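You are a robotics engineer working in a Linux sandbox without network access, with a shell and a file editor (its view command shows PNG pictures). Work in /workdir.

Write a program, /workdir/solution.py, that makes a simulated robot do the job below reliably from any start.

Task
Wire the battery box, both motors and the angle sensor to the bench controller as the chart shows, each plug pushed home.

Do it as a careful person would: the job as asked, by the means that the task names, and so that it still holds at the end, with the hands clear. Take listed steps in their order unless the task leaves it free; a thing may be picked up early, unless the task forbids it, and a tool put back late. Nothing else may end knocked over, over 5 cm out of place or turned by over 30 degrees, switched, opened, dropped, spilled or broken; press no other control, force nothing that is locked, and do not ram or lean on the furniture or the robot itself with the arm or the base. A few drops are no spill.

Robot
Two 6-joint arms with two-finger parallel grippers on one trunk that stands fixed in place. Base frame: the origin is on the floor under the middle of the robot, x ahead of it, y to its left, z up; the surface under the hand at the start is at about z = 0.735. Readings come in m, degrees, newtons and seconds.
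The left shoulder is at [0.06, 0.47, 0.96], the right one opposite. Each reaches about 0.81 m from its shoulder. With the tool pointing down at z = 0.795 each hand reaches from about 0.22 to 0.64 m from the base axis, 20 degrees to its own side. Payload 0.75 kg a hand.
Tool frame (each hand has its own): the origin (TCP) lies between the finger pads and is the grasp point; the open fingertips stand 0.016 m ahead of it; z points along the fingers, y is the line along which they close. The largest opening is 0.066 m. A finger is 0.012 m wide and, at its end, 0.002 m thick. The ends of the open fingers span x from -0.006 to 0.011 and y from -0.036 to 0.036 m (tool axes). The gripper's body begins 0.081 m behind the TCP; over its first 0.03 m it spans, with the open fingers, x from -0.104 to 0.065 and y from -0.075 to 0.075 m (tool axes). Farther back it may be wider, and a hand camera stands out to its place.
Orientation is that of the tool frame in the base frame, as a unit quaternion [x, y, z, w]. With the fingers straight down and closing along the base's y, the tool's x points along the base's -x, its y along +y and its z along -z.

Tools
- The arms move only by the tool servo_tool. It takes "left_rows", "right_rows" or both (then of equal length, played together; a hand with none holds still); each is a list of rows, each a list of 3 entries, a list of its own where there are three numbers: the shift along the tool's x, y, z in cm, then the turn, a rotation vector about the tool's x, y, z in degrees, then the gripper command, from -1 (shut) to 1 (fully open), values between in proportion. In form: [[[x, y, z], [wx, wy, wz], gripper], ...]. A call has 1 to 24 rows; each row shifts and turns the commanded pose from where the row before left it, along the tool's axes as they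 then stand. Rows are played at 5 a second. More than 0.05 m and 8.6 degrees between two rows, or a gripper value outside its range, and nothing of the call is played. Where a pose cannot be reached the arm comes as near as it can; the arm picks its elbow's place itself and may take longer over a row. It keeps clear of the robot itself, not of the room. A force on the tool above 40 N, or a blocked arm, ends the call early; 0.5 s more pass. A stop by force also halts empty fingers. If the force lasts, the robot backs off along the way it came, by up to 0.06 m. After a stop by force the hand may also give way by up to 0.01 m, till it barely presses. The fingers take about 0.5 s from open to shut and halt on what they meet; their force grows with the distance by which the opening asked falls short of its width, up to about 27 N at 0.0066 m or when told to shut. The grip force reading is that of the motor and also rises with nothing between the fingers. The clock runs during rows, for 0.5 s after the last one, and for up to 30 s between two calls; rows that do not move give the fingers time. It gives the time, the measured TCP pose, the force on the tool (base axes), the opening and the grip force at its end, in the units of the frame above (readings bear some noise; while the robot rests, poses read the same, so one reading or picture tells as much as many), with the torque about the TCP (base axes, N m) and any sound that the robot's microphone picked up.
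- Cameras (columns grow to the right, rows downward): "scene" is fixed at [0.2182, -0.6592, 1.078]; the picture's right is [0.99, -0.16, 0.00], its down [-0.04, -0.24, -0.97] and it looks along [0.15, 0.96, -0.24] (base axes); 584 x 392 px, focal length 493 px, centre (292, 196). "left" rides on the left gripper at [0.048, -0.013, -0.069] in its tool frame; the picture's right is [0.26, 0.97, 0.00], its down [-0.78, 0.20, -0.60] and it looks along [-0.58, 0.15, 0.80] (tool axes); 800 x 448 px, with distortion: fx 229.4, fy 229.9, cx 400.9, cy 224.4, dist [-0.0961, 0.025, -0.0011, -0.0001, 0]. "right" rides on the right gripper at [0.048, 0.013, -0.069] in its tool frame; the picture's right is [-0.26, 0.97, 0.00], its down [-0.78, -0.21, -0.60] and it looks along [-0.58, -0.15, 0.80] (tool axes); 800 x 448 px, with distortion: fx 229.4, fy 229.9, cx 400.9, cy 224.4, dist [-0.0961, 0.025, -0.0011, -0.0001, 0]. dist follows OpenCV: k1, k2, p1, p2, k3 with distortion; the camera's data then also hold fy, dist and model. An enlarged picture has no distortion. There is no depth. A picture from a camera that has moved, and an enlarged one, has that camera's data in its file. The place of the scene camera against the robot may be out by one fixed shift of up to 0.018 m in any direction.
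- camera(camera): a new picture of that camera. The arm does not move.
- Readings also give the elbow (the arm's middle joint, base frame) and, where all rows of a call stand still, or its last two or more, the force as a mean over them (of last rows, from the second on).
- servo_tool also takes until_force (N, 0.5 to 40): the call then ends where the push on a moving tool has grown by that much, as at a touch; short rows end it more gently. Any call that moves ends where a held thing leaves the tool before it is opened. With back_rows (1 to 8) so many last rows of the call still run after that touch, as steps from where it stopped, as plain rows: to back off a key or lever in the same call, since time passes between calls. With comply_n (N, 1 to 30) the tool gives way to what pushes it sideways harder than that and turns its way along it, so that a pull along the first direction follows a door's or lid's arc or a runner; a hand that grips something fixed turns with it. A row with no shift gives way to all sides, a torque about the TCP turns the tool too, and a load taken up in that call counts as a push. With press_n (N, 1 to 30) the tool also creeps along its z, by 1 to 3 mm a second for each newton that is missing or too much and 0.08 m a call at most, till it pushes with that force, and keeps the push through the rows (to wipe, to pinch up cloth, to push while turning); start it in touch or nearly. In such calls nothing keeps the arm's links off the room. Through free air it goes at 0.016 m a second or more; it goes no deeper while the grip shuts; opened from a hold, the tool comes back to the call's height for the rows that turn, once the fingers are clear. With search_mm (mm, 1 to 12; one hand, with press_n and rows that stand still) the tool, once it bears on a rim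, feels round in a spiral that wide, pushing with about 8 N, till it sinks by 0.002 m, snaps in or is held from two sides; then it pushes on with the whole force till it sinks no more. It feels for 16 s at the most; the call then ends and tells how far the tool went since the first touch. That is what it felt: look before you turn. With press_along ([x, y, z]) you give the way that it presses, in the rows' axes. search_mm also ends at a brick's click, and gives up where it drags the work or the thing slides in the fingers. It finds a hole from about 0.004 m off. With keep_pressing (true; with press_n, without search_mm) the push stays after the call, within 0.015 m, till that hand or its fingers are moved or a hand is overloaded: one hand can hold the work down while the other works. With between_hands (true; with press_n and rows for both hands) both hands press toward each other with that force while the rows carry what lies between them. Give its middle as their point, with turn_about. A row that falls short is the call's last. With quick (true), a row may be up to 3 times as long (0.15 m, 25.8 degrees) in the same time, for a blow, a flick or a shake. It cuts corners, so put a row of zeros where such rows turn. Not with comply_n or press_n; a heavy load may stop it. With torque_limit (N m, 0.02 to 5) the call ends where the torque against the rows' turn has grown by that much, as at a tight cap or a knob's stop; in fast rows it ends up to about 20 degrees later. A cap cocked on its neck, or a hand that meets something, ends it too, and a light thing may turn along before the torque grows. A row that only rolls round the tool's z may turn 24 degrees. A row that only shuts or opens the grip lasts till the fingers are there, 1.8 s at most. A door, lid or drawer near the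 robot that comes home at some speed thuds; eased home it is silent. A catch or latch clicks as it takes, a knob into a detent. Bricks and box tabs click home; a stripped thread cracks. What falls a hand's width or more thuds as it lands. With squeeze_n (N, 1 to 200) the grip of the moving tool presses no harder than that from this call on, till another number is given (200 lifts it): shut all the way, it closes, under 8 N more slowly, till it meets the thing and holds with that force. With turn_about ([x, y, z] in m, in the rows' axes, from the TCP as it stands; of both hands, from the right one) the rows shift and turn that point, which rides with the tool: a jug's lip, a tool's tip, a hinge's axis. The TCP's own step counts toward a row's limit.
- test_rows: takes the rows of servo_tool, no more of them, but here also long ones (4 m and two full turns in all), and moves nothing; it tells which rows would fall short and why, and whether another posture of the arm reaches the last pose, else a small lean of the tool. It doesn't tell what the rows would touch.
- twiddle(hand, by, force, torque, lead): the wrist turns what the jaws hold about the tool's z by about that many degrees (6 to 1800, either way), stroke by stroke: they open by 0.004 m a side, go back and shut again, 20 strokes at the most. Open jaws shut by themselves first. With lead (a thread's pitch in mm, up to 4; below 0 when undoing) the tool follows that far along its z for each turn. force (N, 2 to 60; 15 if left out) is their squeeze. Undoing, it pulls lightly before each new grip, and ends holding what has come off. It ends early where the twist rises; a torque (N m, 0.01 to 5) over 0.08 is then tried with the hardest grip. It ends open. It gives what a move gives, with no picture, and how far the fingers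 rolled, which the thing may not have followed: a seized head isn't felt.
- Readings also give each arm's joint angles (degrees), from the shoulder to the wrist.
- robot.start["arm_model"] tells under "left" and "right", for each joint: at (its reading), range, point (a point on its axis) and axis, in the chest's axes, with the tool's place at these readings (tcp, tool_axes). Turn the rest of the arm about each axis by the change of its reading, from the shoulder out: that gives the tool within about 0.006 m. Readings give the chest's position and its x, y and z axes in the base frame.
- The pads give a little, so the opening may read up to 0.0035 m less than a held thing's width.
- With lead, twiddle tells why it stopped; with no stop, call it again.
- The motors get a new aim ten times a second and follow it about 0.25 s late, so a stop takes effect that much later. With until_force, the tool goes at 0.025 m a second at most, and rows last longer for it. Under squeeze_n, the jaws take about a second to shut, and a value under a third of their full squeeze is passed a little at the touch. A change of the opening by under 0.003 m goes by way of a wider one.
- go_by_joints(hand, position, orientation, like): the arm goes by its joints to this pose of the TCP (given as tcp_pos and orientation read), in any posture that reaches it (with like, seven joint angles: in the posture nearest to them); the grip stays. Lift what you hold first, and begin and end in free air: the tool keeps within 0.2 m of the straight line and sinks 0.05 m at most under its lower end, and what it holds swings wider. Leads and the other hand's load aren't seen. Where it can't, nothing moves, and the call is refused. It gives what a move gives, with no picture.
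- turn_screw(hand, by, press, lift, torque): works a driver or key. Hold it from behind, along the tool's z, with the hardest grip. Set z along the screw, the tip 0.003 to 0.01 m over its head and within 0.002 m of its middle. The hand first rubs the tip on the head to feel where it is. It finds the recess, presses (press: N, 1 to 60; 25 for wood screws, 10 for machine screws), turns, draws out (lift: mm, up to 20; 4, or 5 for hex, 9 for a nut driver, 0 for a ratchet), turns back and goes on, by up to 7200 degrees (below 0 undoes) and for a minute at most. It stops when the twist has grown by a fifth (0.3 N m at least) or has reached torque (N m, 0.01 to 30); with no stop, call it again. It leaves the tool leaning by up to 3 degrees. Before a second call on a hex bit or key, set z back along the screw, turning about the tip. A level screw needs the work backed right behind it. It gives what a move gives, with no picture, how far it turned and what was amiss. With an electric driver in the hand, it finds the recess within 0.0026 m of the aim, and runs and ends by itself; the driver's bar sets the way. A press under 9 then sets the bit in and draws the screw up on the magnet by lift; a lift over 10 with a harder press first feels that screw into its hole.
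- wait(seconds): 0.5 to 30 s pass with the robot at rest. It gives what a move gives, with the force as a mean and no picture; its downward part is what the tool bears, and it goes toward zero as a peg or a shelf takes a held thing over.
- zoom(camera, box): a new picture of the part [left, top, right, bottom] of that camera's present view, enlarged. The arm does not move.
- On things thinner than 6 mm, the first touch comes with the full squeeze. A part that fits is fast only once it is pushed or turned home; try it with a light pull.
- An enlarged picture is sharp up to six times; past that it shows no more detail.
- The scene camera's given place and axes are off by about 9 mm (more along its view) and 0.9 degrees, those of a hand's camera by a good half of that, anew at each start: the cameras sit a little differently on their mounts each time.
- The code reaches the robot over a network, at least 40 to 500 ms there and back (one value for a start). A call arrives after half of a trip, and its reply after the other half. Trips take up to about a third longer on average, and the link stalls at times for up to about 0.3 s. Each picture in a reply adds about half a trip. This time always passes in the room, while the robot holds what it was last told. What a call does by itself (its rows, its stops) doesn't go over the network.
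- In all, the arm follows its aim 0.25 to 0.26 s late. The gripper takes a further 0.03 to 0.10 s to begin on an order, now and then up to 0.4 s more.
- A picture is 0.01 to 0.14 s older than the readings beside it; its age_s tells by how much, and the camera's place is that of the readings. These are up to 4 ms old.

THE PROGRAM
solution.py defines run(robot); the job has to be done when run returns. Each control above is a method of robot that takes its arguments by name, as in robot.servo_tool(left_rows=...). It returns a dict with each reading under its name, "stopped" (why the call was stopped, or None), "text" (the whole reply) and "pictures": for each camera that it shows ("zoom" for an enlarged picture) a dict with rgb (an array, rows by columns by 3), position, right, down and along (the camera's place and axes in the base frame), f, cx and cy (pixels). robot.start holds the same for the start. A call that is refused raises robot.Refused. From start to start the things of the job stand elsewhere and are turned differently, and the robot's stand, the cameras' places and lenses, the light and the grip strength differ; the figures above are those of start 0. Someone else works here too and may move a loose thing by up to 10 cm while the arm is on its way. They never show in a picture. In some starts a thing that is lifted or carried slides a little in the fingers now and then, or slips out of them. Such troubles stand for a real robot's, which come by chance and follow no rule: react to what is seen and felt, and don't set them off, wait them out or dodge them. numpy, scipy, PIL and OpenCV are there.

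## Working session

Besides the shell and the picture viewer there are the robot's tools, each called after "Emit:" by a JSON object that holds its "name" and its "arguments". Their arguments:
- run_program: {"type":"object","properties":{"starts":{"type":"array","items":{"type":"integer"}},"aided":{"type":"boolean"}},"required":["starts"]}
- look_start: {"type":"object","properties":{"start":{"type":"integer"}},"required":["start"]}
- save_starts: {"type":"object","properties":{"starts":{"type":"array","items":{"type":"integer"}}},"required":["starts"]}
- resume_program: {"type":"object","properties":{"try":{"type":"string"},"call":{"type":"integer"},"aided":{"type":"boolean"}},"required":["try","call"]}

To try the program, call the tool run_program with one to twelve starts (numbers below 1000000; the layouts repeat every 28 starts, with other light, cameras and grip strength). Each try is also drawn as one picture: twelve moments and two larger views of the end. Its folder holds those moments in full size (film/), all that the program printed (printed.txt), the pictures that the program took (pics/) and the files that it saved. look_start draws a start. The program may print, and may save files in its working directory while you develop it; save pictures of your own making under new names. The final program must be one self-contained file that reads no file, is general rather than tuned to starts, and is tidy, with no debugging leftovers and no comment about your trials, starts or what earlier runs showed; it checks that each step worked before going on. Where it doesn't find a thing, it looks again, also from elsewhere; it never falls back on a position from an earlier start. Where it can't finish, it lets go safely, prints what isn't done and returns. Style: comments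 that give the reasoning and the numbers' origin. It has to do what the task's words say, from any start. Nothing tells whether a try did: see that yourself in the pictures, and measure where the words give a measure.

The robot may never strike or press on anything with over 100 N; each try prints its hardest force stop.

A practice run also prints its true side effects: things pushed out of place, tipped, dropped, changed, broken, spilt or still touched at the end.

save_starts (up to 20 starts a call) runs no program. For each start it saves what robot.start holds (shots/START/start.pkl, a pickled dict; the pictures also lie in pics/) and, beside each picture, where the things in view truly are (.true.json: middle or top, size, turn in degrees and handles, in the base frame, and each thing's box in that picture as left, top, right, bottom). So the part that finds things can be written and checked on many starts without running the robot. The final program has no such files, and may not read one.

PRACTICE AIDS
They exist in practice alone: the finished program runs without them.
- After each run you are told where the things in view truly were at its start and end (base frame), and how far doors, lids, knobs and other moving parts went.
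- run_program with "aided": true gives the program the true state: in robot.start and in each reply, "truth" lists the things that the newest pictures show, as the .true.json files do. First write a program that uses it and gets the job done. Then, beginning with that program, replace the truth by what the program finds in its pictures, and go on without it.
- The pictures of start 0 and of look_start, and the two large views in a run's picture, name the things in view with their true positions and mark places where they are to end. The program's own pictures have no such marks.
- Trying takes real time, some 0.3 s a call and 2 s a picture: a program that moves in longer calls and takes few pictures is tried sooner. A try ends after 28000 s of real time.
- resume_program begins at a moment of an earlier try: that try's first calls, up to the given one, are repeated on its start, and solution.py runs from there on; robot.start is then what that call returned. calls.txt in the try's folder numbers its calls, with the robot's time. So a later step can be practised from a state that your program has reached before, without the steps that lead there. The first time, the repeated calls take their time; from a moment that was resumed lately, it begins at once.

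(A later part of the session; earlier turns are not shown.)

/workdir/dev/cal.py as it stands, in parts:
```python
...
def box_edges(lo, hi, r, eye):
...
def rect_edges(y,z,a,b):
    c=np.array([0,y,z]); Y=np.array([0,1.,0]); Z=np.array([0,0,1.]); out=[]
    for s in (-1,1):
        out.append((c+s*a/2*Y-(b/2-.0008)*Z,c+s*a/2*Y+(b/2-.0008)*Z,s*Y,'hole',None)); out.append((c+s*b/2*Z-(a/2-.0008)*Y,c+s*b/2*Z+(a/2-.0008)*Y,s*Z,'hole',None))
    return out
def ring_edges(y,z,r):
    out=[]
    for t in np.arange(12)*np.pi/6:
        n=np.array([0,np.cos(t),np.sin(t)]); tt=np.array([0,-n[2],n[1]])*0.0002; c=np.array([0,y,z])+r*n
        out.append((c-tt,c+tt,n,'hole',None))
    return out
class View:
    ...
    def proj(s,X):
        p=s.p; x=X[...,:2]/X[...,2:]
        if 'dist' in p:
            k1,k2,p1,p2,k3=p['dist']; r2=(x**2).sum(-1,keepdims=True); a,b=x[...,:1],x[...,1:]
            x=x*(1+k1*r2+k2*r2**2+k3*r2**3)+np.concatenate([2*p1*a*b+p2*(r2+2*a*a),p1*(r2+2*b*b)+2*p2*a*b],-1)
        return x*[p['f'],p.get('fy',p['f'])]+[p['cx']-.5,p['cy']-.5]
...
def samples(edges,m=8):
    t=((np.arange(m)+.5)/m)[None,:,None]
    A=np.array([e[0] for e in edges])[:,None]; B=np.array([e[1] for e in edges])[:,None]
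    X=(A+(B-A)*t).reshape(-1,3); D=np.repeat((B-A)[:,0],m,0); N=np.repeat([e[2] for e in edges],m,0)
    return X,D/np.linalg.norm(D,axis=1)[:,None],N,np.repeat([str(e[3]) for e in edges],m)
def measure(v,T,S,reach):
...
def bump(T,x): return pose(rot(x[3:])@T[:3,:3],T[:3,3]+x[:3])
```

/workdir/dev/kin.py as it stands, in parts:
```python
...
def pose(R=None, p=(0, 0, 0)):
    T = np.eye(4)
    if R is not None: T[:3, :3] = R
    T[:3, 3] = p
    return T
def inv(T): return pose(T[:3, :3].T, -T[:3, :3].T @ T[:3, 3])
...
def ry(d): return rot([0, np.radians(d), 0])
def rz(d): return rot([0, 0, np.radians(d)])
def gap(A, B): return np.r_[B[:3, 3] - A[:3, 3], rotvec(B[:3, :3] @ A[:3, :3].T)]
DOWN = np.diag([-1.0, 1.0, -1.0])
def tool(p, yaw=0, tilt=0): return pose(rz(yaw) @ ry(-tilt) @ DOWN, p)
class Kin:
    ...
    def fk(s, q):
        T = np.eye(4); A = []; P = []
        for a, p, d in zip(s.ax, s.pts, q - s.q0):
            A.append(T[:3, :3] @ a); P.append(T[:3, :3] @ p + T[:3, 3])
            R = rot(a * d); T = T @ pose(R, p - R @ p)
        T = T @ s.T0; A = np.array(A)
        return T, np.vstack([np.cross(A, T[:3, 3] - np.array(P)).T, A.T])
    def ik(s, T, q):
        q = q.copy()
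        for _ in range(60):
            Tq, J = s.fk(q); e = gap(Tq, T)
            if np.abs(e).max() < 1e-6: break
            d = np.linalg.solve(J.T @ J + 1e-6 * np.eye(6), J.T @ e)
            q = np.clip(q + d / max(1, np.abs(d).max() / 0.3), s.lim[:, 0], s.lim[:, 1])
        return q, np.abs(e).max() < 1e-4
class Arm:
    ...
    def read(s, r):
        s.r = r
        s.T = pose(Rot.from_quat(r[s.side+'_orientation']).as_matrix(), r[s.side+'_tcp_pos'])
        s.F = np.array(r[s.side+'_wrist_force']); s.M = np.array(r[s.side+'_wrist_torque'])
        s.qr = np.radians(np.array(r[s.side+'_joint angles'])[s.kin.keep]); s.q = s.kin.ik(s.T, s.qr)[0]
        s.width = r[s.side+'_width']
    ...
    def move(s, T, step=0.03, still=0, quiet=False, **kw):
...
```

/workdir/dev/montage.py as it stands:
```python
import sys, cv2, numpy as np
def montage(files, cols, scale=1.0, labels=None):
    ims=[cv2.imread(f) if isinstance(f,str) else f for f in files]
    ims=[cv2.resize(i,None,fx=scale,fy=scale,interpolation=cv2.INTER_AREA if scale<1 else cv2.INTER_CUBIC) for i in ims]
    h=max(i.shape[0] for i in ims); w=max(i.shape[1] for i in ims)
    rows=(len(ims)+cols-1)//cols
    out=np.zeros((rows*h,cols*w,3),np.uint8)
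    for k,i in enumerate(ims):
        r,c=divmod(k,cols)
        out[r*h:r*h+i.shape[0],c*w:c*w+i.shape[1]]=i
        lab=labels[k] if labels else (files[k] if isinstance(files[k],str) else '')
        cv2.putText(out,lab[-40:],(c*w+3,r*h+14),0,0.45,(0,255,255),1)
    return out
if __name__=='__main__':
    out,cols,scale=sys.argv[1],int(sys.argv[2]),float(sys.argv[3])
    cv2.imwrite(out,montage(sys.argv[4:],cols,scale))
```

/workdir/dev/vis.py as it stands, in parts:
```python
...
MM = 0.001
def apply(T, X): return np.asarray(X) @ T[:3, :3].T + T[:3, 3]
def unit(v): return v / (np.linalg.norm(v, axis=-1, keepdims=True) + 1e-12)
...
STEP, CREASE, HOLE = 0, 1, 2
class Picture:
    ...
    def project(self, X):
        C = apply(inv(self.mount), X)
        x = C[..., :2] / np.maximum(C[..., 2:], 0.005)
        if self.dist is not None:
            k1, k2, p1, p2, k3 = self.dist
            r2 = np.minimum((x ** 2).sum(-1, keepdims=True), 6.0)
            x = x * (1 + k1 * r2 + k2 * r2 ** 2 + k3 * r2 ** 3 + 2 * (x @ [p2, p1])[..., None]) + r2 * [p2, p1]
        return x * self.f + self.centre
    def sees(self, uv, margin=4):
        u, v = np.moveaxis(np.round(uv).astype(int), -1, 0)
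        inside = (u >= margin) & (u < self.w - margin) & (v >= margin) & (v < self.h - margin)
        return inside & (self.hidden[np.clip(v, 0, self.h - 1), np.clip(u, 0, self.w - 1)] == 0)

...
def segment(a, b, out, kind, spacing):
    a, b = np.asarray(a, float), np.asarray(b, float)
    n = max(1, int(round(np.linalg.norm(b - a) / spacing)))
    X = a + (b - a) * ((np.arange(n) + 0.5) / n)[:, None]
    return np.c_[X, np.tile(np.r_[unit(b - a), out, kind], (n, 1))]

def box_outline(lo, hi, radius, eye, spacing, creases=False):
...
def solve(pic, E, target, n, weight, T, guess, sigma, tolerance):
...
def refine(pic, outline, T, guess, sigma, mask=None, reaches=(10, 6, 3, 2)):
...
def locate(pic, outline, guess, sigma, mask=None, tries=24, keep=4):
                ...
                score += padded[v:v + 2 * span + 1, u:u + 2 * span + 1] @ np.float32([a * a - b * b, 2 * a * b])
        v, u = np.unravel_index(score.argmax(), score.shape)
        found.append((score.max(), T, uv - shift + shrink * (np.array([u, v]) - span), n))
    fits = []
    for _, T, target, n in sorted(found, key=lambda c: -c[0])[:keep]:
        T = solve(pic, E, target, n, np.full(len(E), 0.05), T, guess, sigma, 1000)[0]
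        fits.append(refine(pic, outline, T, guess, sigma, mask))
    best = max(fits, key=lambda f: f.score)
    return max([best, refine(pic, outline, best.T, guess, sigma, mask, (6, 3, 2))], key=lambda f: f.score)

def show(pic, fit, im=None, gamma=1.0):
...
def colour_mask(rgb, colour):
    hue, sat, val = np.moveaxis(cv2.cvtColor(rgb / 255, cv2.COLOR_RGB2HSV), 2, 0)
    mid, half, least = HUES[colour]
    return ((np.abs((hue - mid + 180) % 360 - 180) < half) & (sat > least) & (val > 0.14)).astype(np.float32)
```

View /workdir/view/m.png

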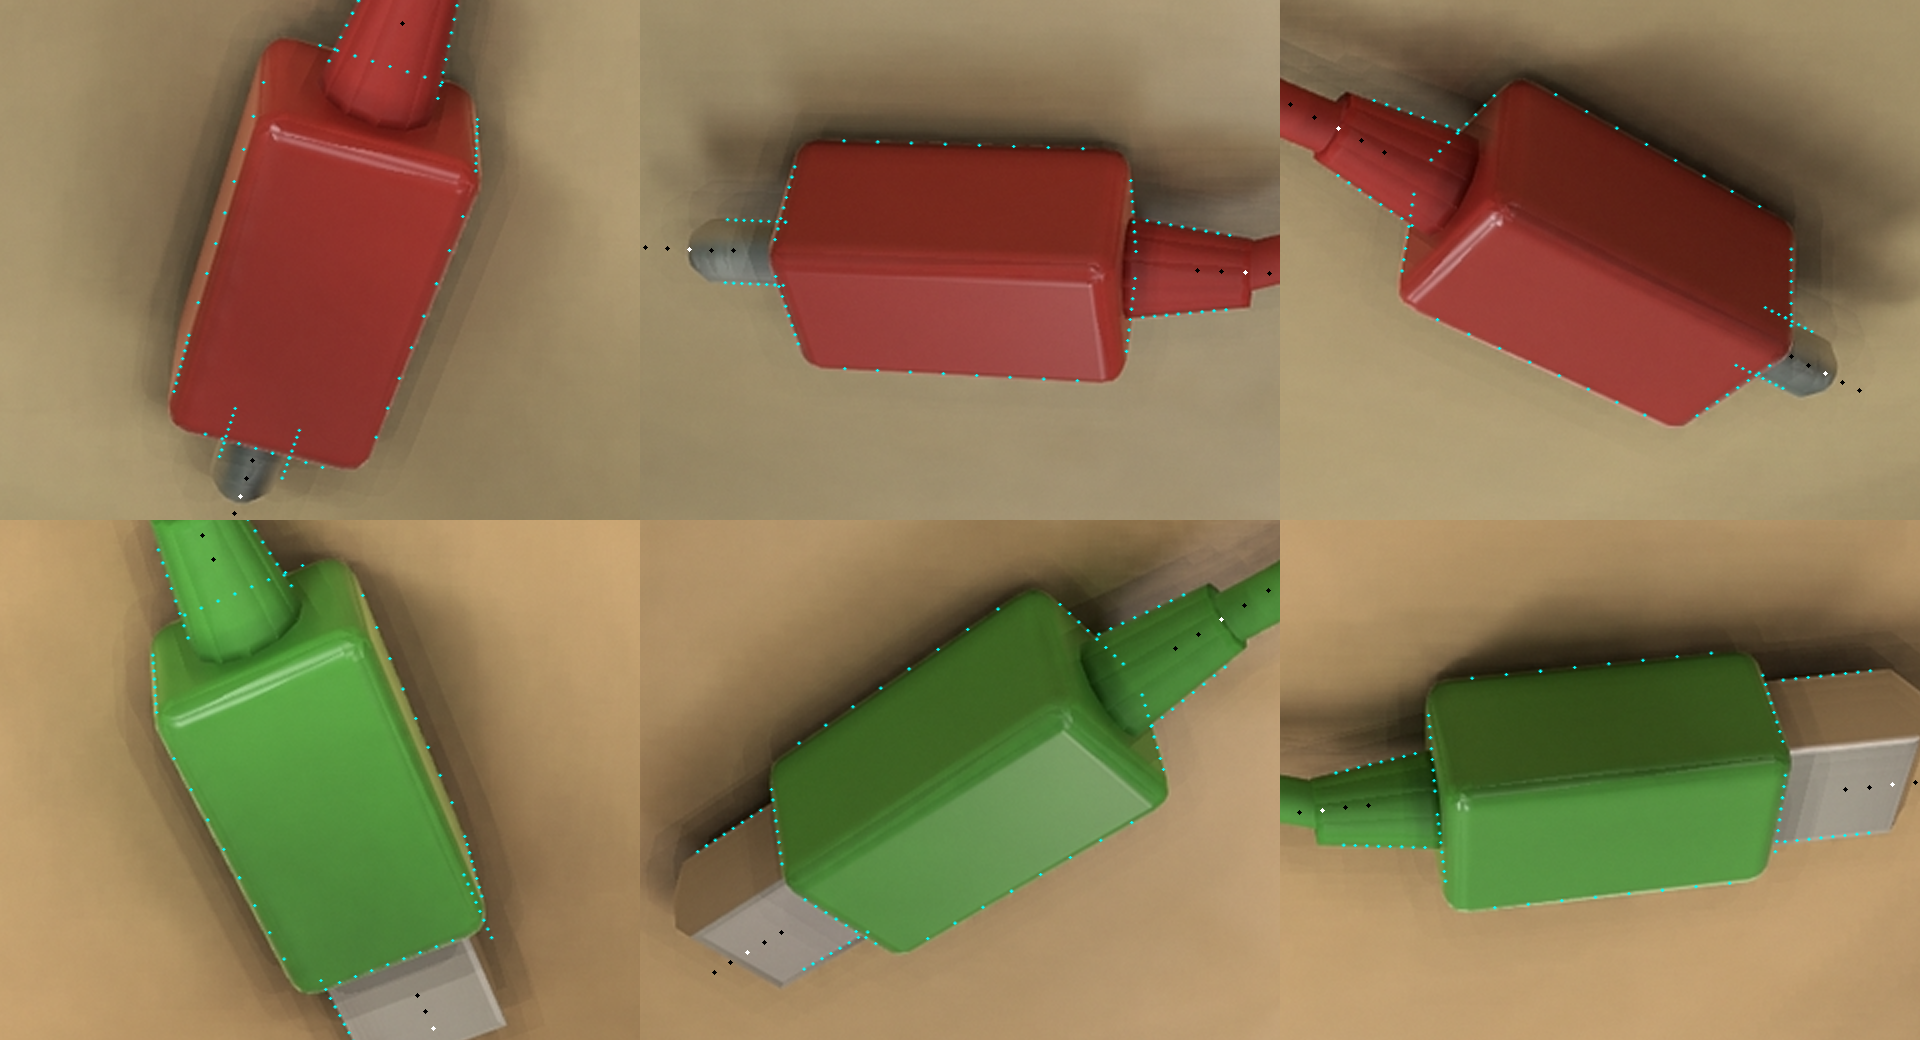

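```bash
cd /workdir/dev; cat >> vis.py <<'EOF'

def finger_points(side, width, near, outer, up):
    return np.array([6 + 0.19 * up if near else -4.1 - 0.34 * up,
                     side * (width * 500 + 0.1 + (1.5 + 0.47 * up if outer else 0.09 * up)), 16 - up]) * MM
def finger_outline(width):
    parts = []
    for s in (-1, 1):
        P = lambda *a: finger_points(s, width, *a)
        parts += [segment(P(1, 1, 1), P(1, 1, 22), [1, s, 0], HOLE, 2 * MM), segment(P(0, 0, 1), P(0, 0, 30), [-1, -s, 0], HOLE, 2.5 * MM),
                  segment(P(0, 0, 0), P(1, 0, 0), [0, -s, 1], HOLE, MM)[1:-1], segment(P(1, 0, 0), P(1, 1, 0), [1, 0, 1], HOLE, MM)]
    return np.vstack(parts)
def hide_fingers(pic, width, grow=3):
    for s in (-1, 1):
        wedge = [finger_points(s, width, a, b, up) for a in (0, 1) for b in (0, 1) for up in (0, 50)]
        bulge = [[x * MM, s * (width / 2 + y * MM), z * MM] for x in (-5, 22) for y in (2, 27) for z in (-25, -55)]
        for part in (wedge, bulge):
            cv2.fillConvexPoly(pic.hidden, cv2.convexHull(np.round(pic.project(np.array(part))).astype(np.int32)), 1)
    pic.hidden = cv2.dilate(pic.hidden, np.ones((2 * grow + 1,) * 2))
EOF
cat > cal_row2.py <<'EOF'
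from vis import *
import cal
from montage import montage
from scipy.optimize import least_squares
G=dict(Wc=216,Hc=56,Dc=70,Wm=66,Hm=50,Dm=50,Ws=60,Hs=50,Ds=50,Wb=74,Hb=50,Db=65,yb=271,yw=170.5,yc=-170.5,ys=-270.5,zs=30,zc=30,pitch=34,y0=0,a=13.4,b=9,rr=3.3,r=3.5,xs=0); keys=list(G)
def row(g,eye):
    g={k:v/1000 for k,v in g.items()}; E=[]
    for y,s in ((0,'c'),(g['yb'],'b'),(g['yw'],'m'),(g['yc'],'m'),(g['ys'],'s')):
        E+=cal.box_edges([0,y-g['W'+s]/2,0],[g['D'+s],y+g['W'+s]/2,g['H'+s]],g['r'],eye)
    E=[(a,b,n,(None if (t[0]==0 and t[2]<0) or (t[0]==2 and t[1]>0) or (t[0]==1 and t[1:]==(-1,1)) or k=='crease' else k),t) for a,b,n,k,t in E]
    S=[]
    for y in (g['yw'],g['yc'],g['ys']): S+=cal.rect_edges(y,g['zs'],g['a'],g['b'])
    for k in range(1,6): S+=cal.rect_edges(g['y0']+(2.5-k)*g['pitch'],g['zc'],g['a'],g['b'])
    S+=cal.ring_edges(g['yb'],g['zs'],g['rr'])+cal.ring_edges(g['y0']+2.5*g['pitch'],g['zc'],g['rr'])
    return E+[(a+[g['xs'],0,0],b+[g['xs'],0,0],n,k,t) for a,b,n,k,t in S]
def outline(eye):
    X,D,N,K=cal.samples(row(G,eye),6); return np.c_[X,D,N,np.where(K=='hole',HOLE,STEP)][K!='None']
P=pickle.load(open('/workdir/runs/005_start0/log.pkl','rb'))['pics']
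data=[(p,pose(rz(0),[.49,.112,.735])) for p in P if p['width']>.06 and p['f']>300]
data+=[(p,pose(rz(0.13),[.4839,.0668,.735])) for p in pickle.load(open('/workdir/runs/006_start3/log.pkl','rb'))['pics'][:2]]
items=[]; ims=[]; mounts={}
for i,(p,W) in enumerate(data):
    pic=Picture(p); pic.mount=inv(p['T'])@pic.given
    f=locate(pic,lambda e:finger_outline(p['width']),np.eye(4),np.r_[[.004]*3,np.radians([.3]*3)])
    key=(p['side'],i>=len(data)-2)
    if key not in mounts: mounts[key]=inv(f.T)@pic.mount; print('fingers',f.share,f.count)
    pic.mount=mounts[key]; hide_fingers(pic,p['width'])
    t0=time.time(); f=locate(pic,outline,inv(p['T'])@W,np.r_[[.008]*3,np.radians([2.5]*3)])
    Tt=W@inv(f.T)
    print(i,p['side'],p['T'][:3,3].round(2),f.count,round(f.share,2),np.round(gap(p['T'],Tt)*np.r_[[1000]*3,[57.3]*3],1),round(time.time()-t0,2)); ims.append(show(pic,f))
    if f.share>.5: items.append((cal.View(p),inv(pic.mount)@f.T,pic))
cv2.imwrite('/workdir/view/m.png',montage([ims[i] for i in (0,5,7,8,11,14)],2))
free=[k for k in keys if k not in ('pitch','y0')]; g=dict(G); x=x0=np.r_[[g[k] for k in free],np.zeros(6*len(items))]
def state(x):
    gg=dict(g,**dict(zip(free,x)))
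    for (v,T,pic),c in zip(items,x[len(free):].reshape(-1,6)):
        Tk=cal.bump(T,c*np.r_[[.001]*3,[.005]*3]); yield v,Tk,row(gg,inv(Tk)[:3,3]),pic
for reach in (5,3,2):
    M=[]
    for v,T,E,pic in state(x): ok,uv,n=cal.measure(v,T,cal.samples(E),reach); M.append((ok&pic.sees(uv),uv,n))
    def part(gg,k,c):
        v,T,pic=items[k]; Tk=cal.bump(T,c*np.r_[[.001]*3,[.005]*3]); ok,uv,n=M[k]
        return ((v.proj(apply(Tk,cal.samples(row(gg,inv(Tk)[:3,3]))[0]))-uv)*n).sum(1)[ok]
    def res(x):
        gg=dict(g,**dict(zip(free,x))); return np.concatenate([part(gg,k,c) for k,c in enumerate(x[len(free):].reshape(-1,6))]+[(x-x0)*0.1])
    S=np.zeros((len(res(x)),len(x))); S[:,:len(free)]=1; o=0
    for k,m in enumerate(M): S[o:o+m[0].sum(),len(free)+6*k:len(free)+6*k+6]=1; o+=m[0].sum()
    S[o:]=np.eye(len(x))
    r=least_squares(res,x,loss='cauchy',f_scale=reach/4,max_nfev=8,jac_sparsity=S); x=r.x; print(np.median(np.abs(r.fun)),dict(zip(free,np.round(x,1).tolist())))
EOF
time python3 cal_row2.py
```

```text
fingers 0.7457627118644068 44
0 left [0.47 0.36 0.8 ] 83 0.99 [ 6.4  1.8 -4.2 -0.3  2.2  0. ] 0.19
1 left [0.45 0.36 0.85] 133 0.98 [10.1  3.1 -6.4  1.1  3.2  0.5] 0.2
2 left [0.47 0.27 0.8 ] 46 0.96 [ 8.6  3.1 -5.3  1.5  1.   1.2] 0.19
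3 left [0.45 0.27 0.84] 218 0.96 [11.7  4.1 -5.7  1.9  2.2  1.1] 0.26
4 left [0.47 0.17 0.8 ] 113 0.9 [11.4  3.3 -5.6  2.4  1.9  1.4] 0.2
5 left [0.45 0.17 0.84] 186 0.92 [13.   4.4 -5.7  2.2  1.9  1.3] 0.23
6 left [0.47 0.08 0.8 ] 82 0.8 [ 9.2  4.8 -4.2  0.8  0.3 -0.2] 0.19
7 left [0.45 0.08 0.84] 162 0.76 [ 8.1  5.8 -2.2  0.6 -0.  -0.2] 0.23
fingers 0.8888888888888888 48
8 right [ 0.47 -0.14  0.8 ] 48 1.0 [ 8.3 -1.3 -3.5 -1.6 -0.7 -0. ] 0.14
9 right [ 0.45 -0.14  0.84] 85 0.9 [ 9.8 -1.9 -2.6 -1.  -0.4  0.1] 0.16
10 right [ 0.47 -0.05  0.8 ] 52 1.0 [ 7.1 -1.8 -2.1 -1.4 -1.6 -0. ] 0.15
11 right [ 0.45 -0.05  0.84] 114 0.92 [ 9.5 -2.  -1.8 -1.  -0.7 -0.3] 0.16
12 right [0.47 0.03 0.83] 55 0.77 [ 5.5 -2.   6.  -1.1 -2.5 -1.7] 0.15
13 right [0.45 0.03 0.84] 134 0.96 [ 9.3 -2.2 -2.1 -1.3 -0.6 -1.1] 0.18
fingers 0.9074074074074074 49
14 left [0.36 0.21 1.03] 265 0.97 [-0.3 -3.2  2.1 -0.6 -2.2  2.4] 0.2
fingers 0.9811320754716981 52
15 right [ 0.34 -0.1   0.99] 66 0.43 [-7.4  2.3  2.5  1.5  0.9  1.3] 0.16
0.2180618726673202 {'Wc': 216.0, 'Hc': 56.0, 'Dc': 70.0, 'Wm': 65.9, 'Hm': 50.0, 'Dm': 50.0, 'Ws': 60.0, 'Hs': 50.0, 'Ds': 50.0, 'Wb': 74.0, 'Hb': 50.0, 'Db': 65.0, 'yb': 271.0, 'yw': 170.5, 'yc': -170.5, 'ys': -270.5, 'zs': 30.1, 'zc': 30.1, 'a': 13.1, 'b': 9.0, 'rr': 3.3, 'r': 3.5, 'xs': -0.1}
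0.22887451840581705 {'Wc': 216.0, 'Hc': 56.0, 'Dc': 70.0, 'Wm': 65.9, 'Hm': 50.0, 'Dm': 50.0, 'Ws': 60.0, 'Hs': 50.0, 'Ds': 50.0, 'Wb': 74.0, 'Hb': 50.0, 'Db': 65.0, 'yb': 271.0, 'yw': 170.5, 'yc': -170.5, 'ys': -270.5, 'zs': 30.1, 'zc': 30.1, 'a': 13.1, 'b': 9.0, 'rr': 3.2, 'r': 3.5, 'xs': -0.1}
0.21534111351347773 {'Wc': 216.0, 'Hc': 56.0, 'Dc': 70.0, 'Wm': 65.9, 'Hm': 50.0, 'Dm': 50.0, 'Ws': 60.0, 'Hs': 50.0, 'Ds': 50.0, 'Wb': 74.0, 'Hb': 50.0, 'Db': 65.0, 'yb': 271.0, 'yw': 170.5, 'yc': -170.5, 'ys': -270.5, 'zs': 30.1, 'zc': 30.1, 'a': 13.1, 'b': 9.0, 'rr': 3.2, 'r': 3.5, 'xs': -0.1}
real	0m28.233s
user	0m28.105s
sys	0m0.292s
```

View /workdir/view/m.png

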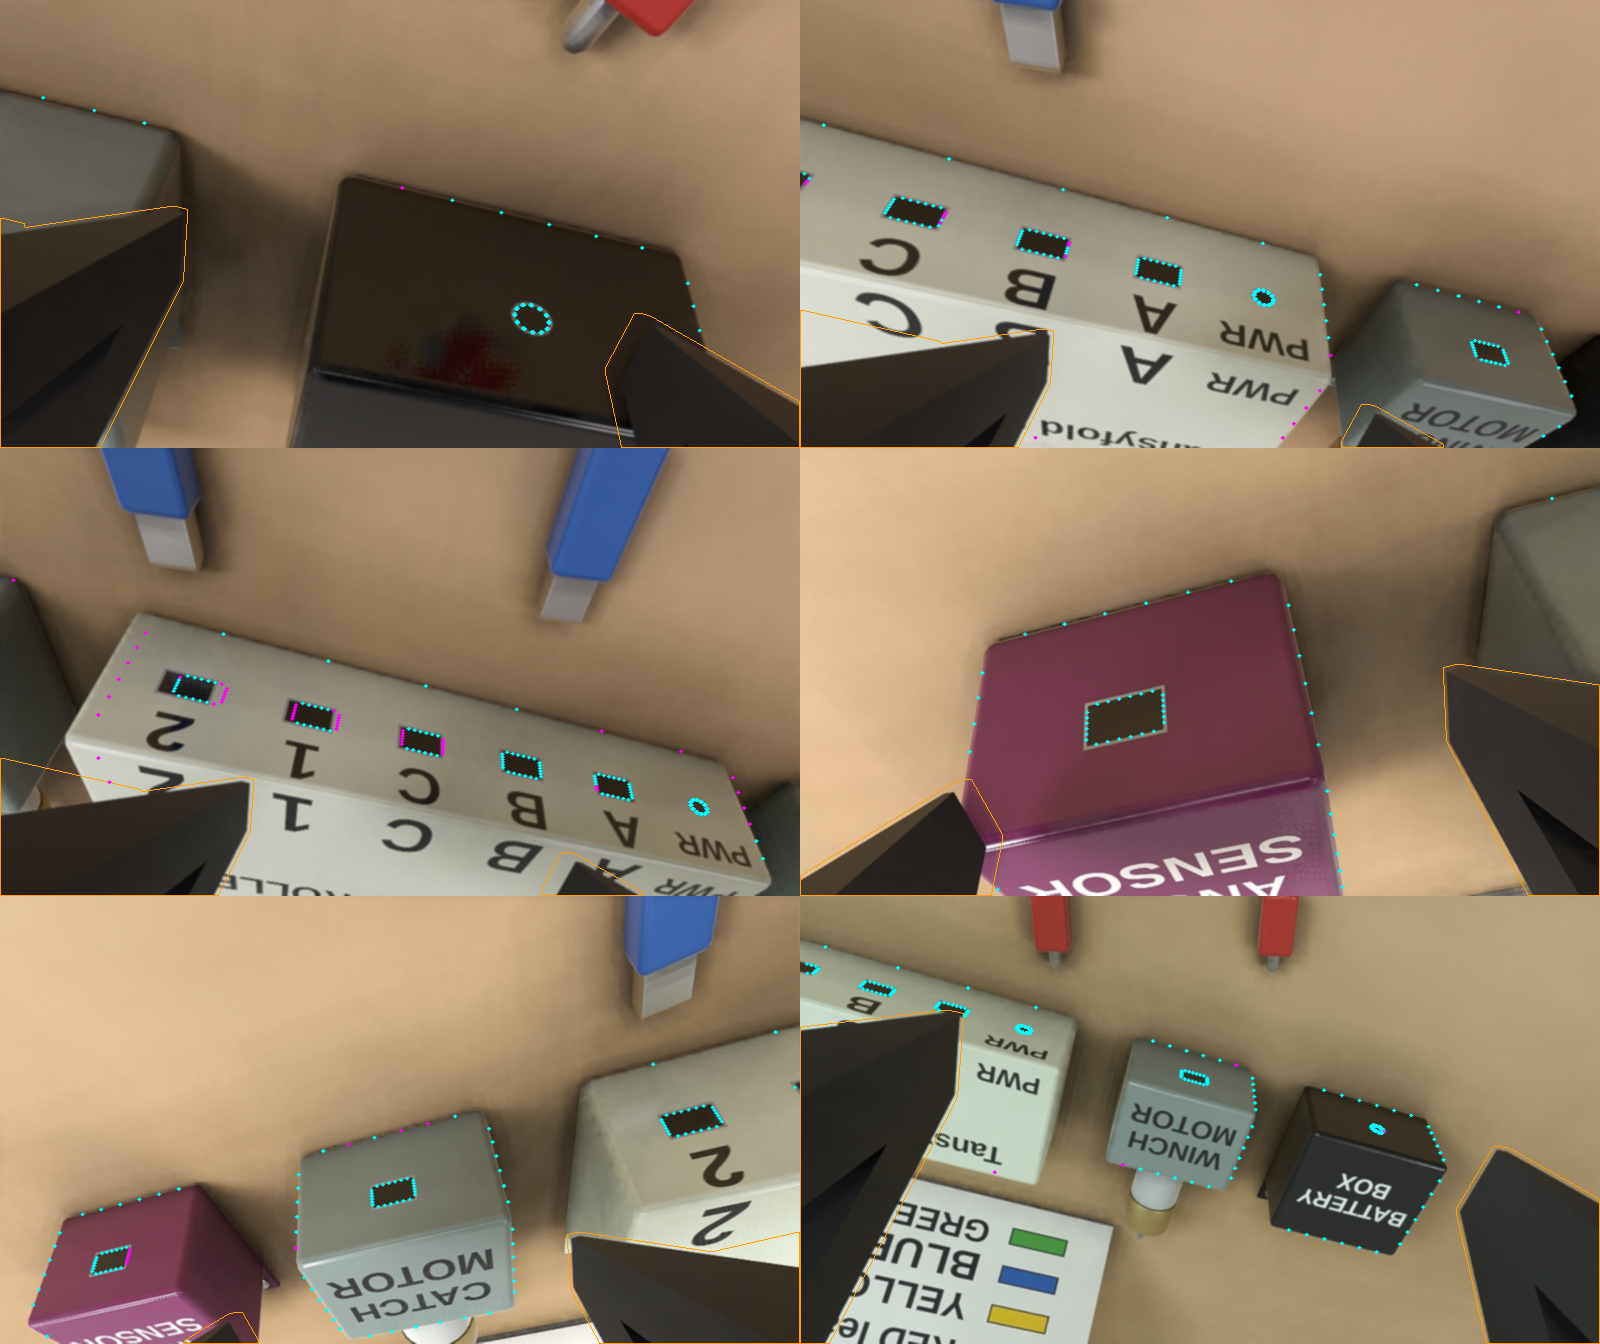

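```bash
cd /workdir/dev; python3 - <<'EOF'
s=open('vis.py').read()
s=s.replace("return max([best, refine(pic, outline, best.T, guess, sigma, mask, (6, 3, 2))], key=lambda f: f.score)",
"""for reaches in ((24, 24, 16, 10, 6, 3, 2), (10, 10, 6, 3, 2), (4, 3, 2)):
        best = max([best, refine(pic, outline, best.T, guess, sigma, mask, reaches)], key=lambda f: f.score)
    return best""")
open('vis.py','w').write(s)
s=open('cal_row2.py').read()
i=s.index("    S=np.zeros((len(res")
s=s[:i]+'''    for it in range(4):
        r=res(x); J=np.zeros((len(r),len(x))); nf=len(free); o=np.cumsum([0]+[m[0].sum() for m in M])
        for k in range(nf): J[:,k]=(res(x+1e-3*np.eye(len(x))[k])-r)/1e-3
        for j in range(6):
            dx=np.zeros(len(x)); dx[nf+j::6]=1e-3; dr=(res(x+dx)-r)/1e-3
            for k in range(len(M)): J[o[k]:o[k+1],nf+6*k+j]=dr[o[k]:o[k+1]]
        J[o[-1]:]=0.1*np.eye(len(x)); w=1/(1+(r/(reach/4))**2); x=x-np.linalg.solve((J.T*w)@J,(J.T*w)@r)
    print(np.median(np.abs(r)),dict(zip(free,np.round(x,1).tolist())))
'''
s=s.replace("pose(rz(0),[.49,.112,.735])","pose(rz(0),[.482,.112,.735])")
open('cal_row2.py','w').write(s)
EOF
time python3 cal_row2.py
```

```text
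fingers 0.7457627118644068 44
0 left [0.47 0.36 0.8 ] 84 1.0 [-1.3  1.8 -4.4 -0.1  2.2  0.2] 0.27
1 left [0.45 0.36 0.85] 136 1.0 [ 2.   3.  -6.5  1.2  3.1  0.5] 0.28
2 left [0.47 0.27 0.8 ] 47 0.98 [ 1.   3.  -5.4  1.7  1.5  1. ] 0.26
3 left [0.45 0.27 0.84] 222 0.98 [ 4.   3.8 -5.8  2.1  2.3  1.2] 0.36
4 left [0.47 0.17 0.8 ] 118 0.93 [ 4.2  3.1 -6.2  3.   2.3  1.9] 0.29
5 left [0.45 0.17 0.84] 194 0.96 [ 5.1  4.3 -5.7  2.2  1.9  1.4] 0.24
6 left [0.47 0.08 0.8 ] 83 0.84 [ 4.   4.7 -6.1  2.   1.8  0.9] 0.18
7 left [0.45 0.08 0.84] 204 0.97 [ 5.1  5.1 -5.5  2.   1.3  1. ] 0.23
fingers 0.98 49
8 right [ 0.47 -0.14  0.8 ] 48 0.98 [-2.4 -1.7 -1.2 -2.1 -1.6 -0. ] 0.15
9 right [ 0.45 -0.14  0.84] 86 0.91 [-0.6 -2.6 -0.2 -1.4 -0.4  0.4] 0.16
10 right [ 0.47 -0.05  0.8 ] 52 1.0 [-3.2 -2.4  0.4 -1.7 -1.6  0.3] 0.14
11 right [ 0.45 -0.05  0.84] 114 0.92 [-0.9 -2.6  0.6 -1.4 -0.6  0. ] 0.18
12 right [0.47 0.03 0.83] 55 0.83 [-8.2 -4.   7.3 -0.8 -5.5 -0. ] 0.15
13 right [0.45 0.03 0.84] 134 0.96 [-0.9 -2.8  0.5 -1.7 -0.4 -0.8] 0.18
fingers 0.9074074074074074 49
14 left [0.36 0.21 1.03] 265 0.97 [-0.2 -3.3  2.2 -0.6 -2.2  2.4] 0.24
fingers 0.9811320754716981 52
15 right [ 0.34 -0.1   0.99] 73 0.48 [-6.7  2.7  7.8  3.2  1.6 -1.3] 0.18
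0.1766858245617683 {'Wc': 215.3, 'Hc': 57.7, 'Dc': 69.6, 'Wm': 65.5, 'Hm': 49.9, 'Dm': 49.8, 'Ws': 60.1, 'Hs': 50.0, 'Ds': 49.9, 'Wb': 75.6, 'Hb': 49.8, 'Db': 64.9, 'yb': 271.1, 'yw': 170.2, 'yc': -170.3, 'ys': -270.9, 'zs': 30.3, 'zc': 30.3, 'a': 13.0, 'b': 9.0, 'rr': 3.2, 'r': 2.5, 'xs': -0.8}
0.1653322716945752 {'Wc': 215.3, 'Hc': 58.2, 'Dc': 70.1, 'Wm': 65.5, 'Hm': 50.2, 'Dm': 50.2, 'Ws': 59.9, 'Hs': 50.2, 'Ds': 50.1, 'Wb': 74.8, 'Hb': 50.2, 'Db': 65.1, 'yb': 271.0, 'yw': 170.2, 'yc': -170.2, 'ys': -270.7, 'zs': 30.0, 'zc': 30.0, 'a': 13.0, 'b': 9.0, 'rr': 3.2, 'r': 3.5, 'xs': -0.2}
0.08097363322629611 {'Wc': 215.3, 'Hc': 58.1, 'Dc': 70.2, 'Wm': 65.5, 'Hm': 50.2, 'Dm': 50.1, 'Ws': 59.9, 'Hs': 50.1, 'Ds': 50.1, 'Wb': 74.8, 'Hb': 50.2, 'Db': 65.2, 'yb': 271.0, 'yw': 170.2, 'yc': -170.2, 'ys': -270.7, 'zs': 29.9, 'zc': 29.9, 'a': 13.0, 'b': 9.0, 'rr': 3.2, 'r': 3.5, 'xs': -0.2}
real	0m17.227s
user	0m18.309s
sys	0m0.240s
```

```bash
cd /workdir/dev; cat >> vis.py <<'EOF'

DEVICES = [(271, 75, 65, 50), (170.2, 65.3, 50, 50), (0, 215.2, 70, 58), (-170.2, 65.3, 50, 50), (-270.7, 60, 50, 50)]
SOCKETS = {'battery box': 271, 'winch motor': 170.2, 'PWR': 85, 'A': 51, 'B': 17, 'C': -17, '1': -51, '2': -85, 'catch motor': -170.2, 'angle sensor': -270.7}
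ROUND = ('battery box', 'PWR')
def socket_pose(name): return pose(p=np.array([0, SOCKETS[name], 30]) * MM)
def socket_outline(name):
    c = socket_pose(name)[:3, 3] - [0.2 * MM, 0, 0]
    if name in ROUND:
        t = np.arange(20) * np.pi / 10
        out = np.c_[0 * t, np.cos(t), np.sin(t)]
        return np.c_[c + 3.2 * MM * out, np.cross([1, 0, 0], out), out, 0 * t + HOLE]
    y, z = np.eye(3)[1:] * MM
    return np.vstack([segment(c + s * a - b, c + s * a + b, unit(s * a), HOLE, 1.5 * MM) for s in (-1, 1) for a, b in ((6.5 * y, 3.7 * z), (4.5 * z, 5.7 * y))])
SOCKET_EDGES = np.vstack([socket_outline(n) for n in SOCKETS])
def row_outline(eye):
    parts = [box_outline(np.array([0, y - w / 2, 0]) * MM, np.array([d, y + w / 2, h]) * MM, 3.5 * MM, eye, 4 * MM) for y, w, d, h in DEVICES]
    E = np.vstack(parts)
    E = E[(E[:, 0] < 5 * MM) | (E[:, 2] > 45 * MM)]
    return np.vstack([E, SOCKET_EDGES])
BODY = np.array([14, 8, 7]) * MM
def cone_outline(x0, x1, r0, r1, eye):
    v = unit(eye[1:])
    c = np.clip((r0 + (r1 - r0) / (x1 - x0) * (eye[0] - x0)) / np.hypot(*eye[1:]), -0.99, 0.99)
    normals = [v * c + s * np.array([-v[1], v[0]]) * np.sqrt(1 - c * c) for s in (-1, 1)]
    return np.vstack([segment(np.r_[x0, r0 * n], np.r_[x1, r1 * n], np.r_[0, n], STEP, MM) for n in normals])
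def plug_outline(eye):
    return np.vstack([box_outline(-BODY, BODY, 1.7 * MM, eye, 0.7 * MM), cone_outline(-23.5 * MM, -15 * MM, 2.95 * MM, 4.07 * MM, eye)])
EOF
cat > exp1.py <<'EOF'
from vis import *
S6=np.r_[[1000]*3,[57.3]*3]
BAND=np.radians([0.3,0.55,0.35,0.1,0.1,0.3])
LOG=open('log.txt','w')
def log(*a): print(*a,file=LOG,flush=True)
class Hand(Arm):
    n=0
    def __init__(s,robot,side):
        super().__init__(robot,side); s.wide=Picture(robot.start['pictures'][side]); s.mount=inv(s.T)@s.wide.given
        s.bias=np.zeros(6); s.pics=[]
    def go(s,T,**kw):
        q0=s.q; r=s.move(T,quiet=True,**kw); s.qc=s.log[-1]['qc']; d=s.q-q0
        slid=np.abs(d)>np.radians(0.15)
        s.bias=np.where(slid,s.qc-s.q-np.sign(d)*BAND,np.clip(s.bias,s.qc-s.q-BAND,s.qc-s.q+BAND))
        extra=[l for l in r['text'].split('\n') if not l.startswith(('left_','right_','time_s','chest','left joints','right joints'))]
        if extra or r['stopped']: log('   ',r['stopped'],extra)
        return r
    def aim(s,T):
        q=s.kin.ik(T,s.q)[0]; e=q-s.q
        return s.kin.fk(q+s.bias+BAND*np.clip(e/np.radians(0.1),-1,1))[0]
    def settle(s,T,tol=0.0007,n=6,**kw):
        for k in range(n):
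            s.go(s.aim(T),still=1,**kw); e=gap(s.T,T); log('   settle',k,np.round(e*S6,1),'F',s.F)
            if np.linalg.norm(e[:3])<tol and np.linalg.norm(e[3:])<0.012: break
    def look(s,X,margin=10):
        s.wide.mount=s.mount; uv=s.wide.project(np.array(X)); lo,hi=uv.min(0)-margin,uv.max(0)+margin
        c=(lo+hi)/2; w=min(max(hi[0]-lo[0],(hi[1]-lo[1])*800/448,134),800); half=np.array([w,w*448/800])/2; c=np.clip(c,half,[800,448]-half)
        d=s.robot.zoom(camera=s.side,box=[int(v) for v in np.r_[c-half,c+half]])['pictures']['zoom']
        s.pics.append(dict(d,T=s.T,q=s.q,width=s.width,mount=s.mount,side=s.side)); return Picture(d,s.mount)
    def save(s,pic,*fits):
        im=None
        for f in fits: im=show(pic,f,im)
        Hand.n+=1; cv2.imwrite(f'v{Hand.n:03d}.jpg',im)
    def calibrate(s):
        pic=s.look(finger_outline(s.width)[:,:3]); f=locate(pic,lambda e:finger_outline(s.width),np.eye(4),np.r_[[.004]*3,np.radians([.3]*3)],tries=40,keep=8)
        s.mount=inv(f.T)@s.mount; log('fingers',f.share,gap(np.eye(4),f.T)*S6); s.save(pic,f)
def corners(T,h): return apply(T,np.array([[a,b,c] for a in (-1,1) for b in (-1,1) for c in (-1,1)])*h)
def grasp_pose(tilt):
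    R=ry(-tilt)@DOWN
    return pose(R,np.array([-2,0,-5.5])*MM-R@np.array([6,0,16])*MM)
def up(T,z): return pose(p=[0,0,z])@T
def pick(h,P,col,tilt):
    G=grasp_pose(tilt); h.grip=0.1
    h.go(up(P@G,0.07)); 
    for z,sig in ((0.035,np.r_[[.006]*3,np.radians([2.5]*3)]),(0.014,np.r_[[.002]*3,np.radians([1.5]*3)])):
        h.settle(up(P@G,z),0.0015,3)
        g=inv(h.T)@P; pic=h.look(corners(g,[.03,.02,.015])); hide_fingers(pic,h.width)
        f=locate(pic,plug_outline,g,sig,colour_mask(pic.rgb,col)); h.save(pic,f)
        log('plug',f.count,f.share,gap(P,h.T@f.T)*S6); P=h.T@f.T
    h.settle(P@G,0.001,3,step=0.01)
    h.grip=-1; h.go(h.cmd,still=4); log('closed',h.width,h.r[h.side+'_finger_force'],h.F)
    held=inv(G)
    h.go(up(h.cmd,0.03),still=1); log('lifted',h.width,h.F)
    return see_held(h,held,col)
def see_held(h,held,col):
    pic=h.look(corners(held,[.025,.012,.012])); hide_fingers(pic,0.016)
    f=locate(pic,plug_outline,held,np.r_[.003,.0007,.003,np.radians([1,5,1])],colour_mask(pic.rgb,col)); h.save(pic,f)
    log('held',f.count,f.share,(gap(np.eye(4),inv(held)@f.T))*S6); return f.T
def insert(h,ROW,name,held,col,other=None):
    nose=pose(p=[0.014+(0.010 if col=='red' else 0.013),0,0]); S=socket_pose(name)
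    def target(x,z=0): return ROW@S@pose(p=[x,0,z])@inv(nose)@inv(held)
    h.go(up(target(-0.04),0.02))
    for x,z,sig in ((-0.025,0,np.r_[[.006]*3,np.radians([2.5]*3)]),(-0.015,-0.004,np.r_[[.0015]*3,np.radians([1]*3)]),(-0.004,0,np.r_[[.001]*3,np.radians([.7]*3)])):
        h.settle(target(x,z))
        g=inv(h.T)@ROW; pic=h.look(np.r_[corners(g@S,[0,.05,.03]),corners(held,BODY)]); hide_fingers(pic,0.016)
        f2=refine(pic,plug_outline,held,held,np.r_[.002,.0007,.002,np.radians([1,3,1])],colour_mask(pic.rgb,col))
        pic.hidden|=cv2.dilate(colour_mask(pic.rgb,col).astype(np.uint8),np.ones((7,7)))
        f=locate(pic,row_outline,g,sig); h.save(pic,f,f2)
        log('row',f.count,f.share,gap(g@S,f.T@S)*S6,'held',f2.count,gap(np.eye(4),inv(held)@f2.T)*S6); ROW=h.T@f.T
        log('  tip in socket frame',gap(np.eye(4),inv(f.T@S)@held@nose)*S6)
    h.settle(target(-0.003))
    bias=h.bias.copy()
    for x in np.arange(0,0.045,0.003):
        q=h.kin.ik(target(x),h.q)[0]; dq=h.kin.ik(target(x+0.003),h.q)[0]-q
        r=h.go(h.kin.fk(q+bias+BAND*np.clip(dq/np.radians(0.05),-1,1))[0],still=1)
        e=gap(np.eye(4),inv(ROW@S)@h.T@held@nose)
        log('push',round(x*1000),np.round(e*S6,1),'F',h.F,'M',h.M,h.width)
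        if abs(h.F[0])>22 or r['stopped']: break
    g=inv(h.T)@ROW; pic=h.look(np.r_[corners(g@S,[0,.05,.03]),corners(held,BODY)]); hide_fingers(pic,0.016)
    f2=refine(pic,plug_outline,held,held,np.r_[.002,.0007,.002,np.radians([1,3,1])],colour_mask(pic.rgb,col))
    pic.hidden|=cv2.dilate(colour_mask(pic.rgb,col).astype(np.uint8),np.ones((7,7)))
    f=locate(pic,row_outline,g,np.r_[[.002]*3,np.radians([1]*3)]); h.save(pic,f,f2)
    log('  pushed: tip in socket frame',gap(np.eye(4),inv(f.T@S)@f2.T@nose)*S6,'held',gap(np.eye(4),inv(held)@f2.T)*S6,'flex',gap(g@S,f.T@S)*S6)
    h.go(h.kin.fk(h.q+bias)[0],still=1); log('relaxed',np.round(gap(np.eye(4),inv(ROW@S)@h.T@held@nose)*S6,1),h.F)
    h.grip=-0.27; h.go(h.cmd,still=3); log('opened',np.round(gap(np.eye(4),inv(ROW@S)@h.T@held@nose)*S6,1),h.F,h.width)
    h.go(h.cmd@pose(p=[0,0,-0.03]),step=0.01); h.go(up(h.cmd,0.02),still=1)
    g=inv(h.T)@ROW; pic=h.look(corners(g@S,[0.03,.05,.03])); hide_fingers(pic,h.width); f=locate(pic,row_outline,g,np.r_[[.002]*3,np.radians([1]*3)]); h.save(pic,f)
def run(robot):
    L=Hand(robot,'left'); R=Hand(robot,'right'); R.go(tool([0.28,-0.3,0.98])); L.go(tool([0.36,0.3,0.9]),still=1); L.calibrate()
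    ROW=pose(rz(0),[.482,.112,.735])
    T=[t for t in robot.start['truth'] if 'plug' in t['name']]
    try:
      for t,name in ((T[1],'battery box'),(T[2],'winch motor')):
        col=t['name'].split()[0]
        held=pick(L,pose(rz(t['yaw']+90),t['centre']),col,28)
        insert(L,ROW,name,held,col)
    finally: pickle.dump(dict(pics=L.pics,log=L.log),open('log.pkl','wb'))
EOF
cat > ../solution.py <<'EOF'
import sys; sys.path.insert(0,'/workdir/dev')
from exp1 import run
EOF
```

```text
(no output)
```

Emit:
{"name": "run_program", "arguments": {"starts": [0], "aided": true}}

```text
start 0: the program ran to its end; ended at 196 s after 131 calls; force stops 1, the hardest at 40 N; side effects: none; picture: runs/007_start0/film.png
truly, at the start (base frame, m): red lead middle [0.343, 0.463, 0.738]; red plug middle [0.456, 0.483, 0.742], turned -107.0 degrees; red plug middle [0.425, 0.384, 0.742], turned -107.0 degrees; yellow lead middle [0.251, 0.174, 0.738]; yellow plug middle [0.362, 0.208, 0.742], turned -99.0 degrees; yellow plug middle [0.345, 0.106, 0.742], turned -99.0 degrees; blue lead middle [0.328, 0.069, 0.742]; blue plug middle [0.44, 0.021, 0.742], turned -82.0 degrees; blue plug middle [0.425, 0.124, 0.742], turned -82.0 degrees; green lead middle [0.239, -0.086, 0.738]; green plug middle [0.355, -0.089, 0.742], turned -65.0 degrees; green plug middle [0.311, 0.005, 0.742], turned -65.0 degrees; wiring chart middle [0.733, 0.064, 0.868], turned -89.0 degrees; fork post middle [0.354, 0.605, 0.8], turned -90.0 degrees
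truly, at the end (base frame, m): red lead middle [0.432, 0.393, 0.746]; red plug middle [0.497, 0.516, 0.742], turned -49.0 degrees; red plug middle [0.537, 0.351, 0.798], turned -73.0 degrees; yellow lead middle [0.251, 0.174, 0.738]; yellow plug middle [0.362, 0.208, 0.742], turned -99.0 degrees; yellow plug middle [0.345, 0.106, 0.742], turned -99.0 degrees; blue lead middle [0.328, 0.069, 0.742]; blue plug middle [0.44, 0.021, 0.742], turned -82.0 degrees; blue plug middle [0.425, 0.124, 0.742], turned -82.0 degrees; green lead middle [0.239, -0.086, 0.738]; green plug middle [0.355, -0.089, 0.742], turned -65.0 degrees; green plug middle [0.311, 0.005, 0.742], turned -65.0 degrees; wiring chart middle [0.733, 0.064, 0.868], turned -89.0 degrees; fork post middle [0.354, 0.605, 0.8], turned -90.0 degrees
```

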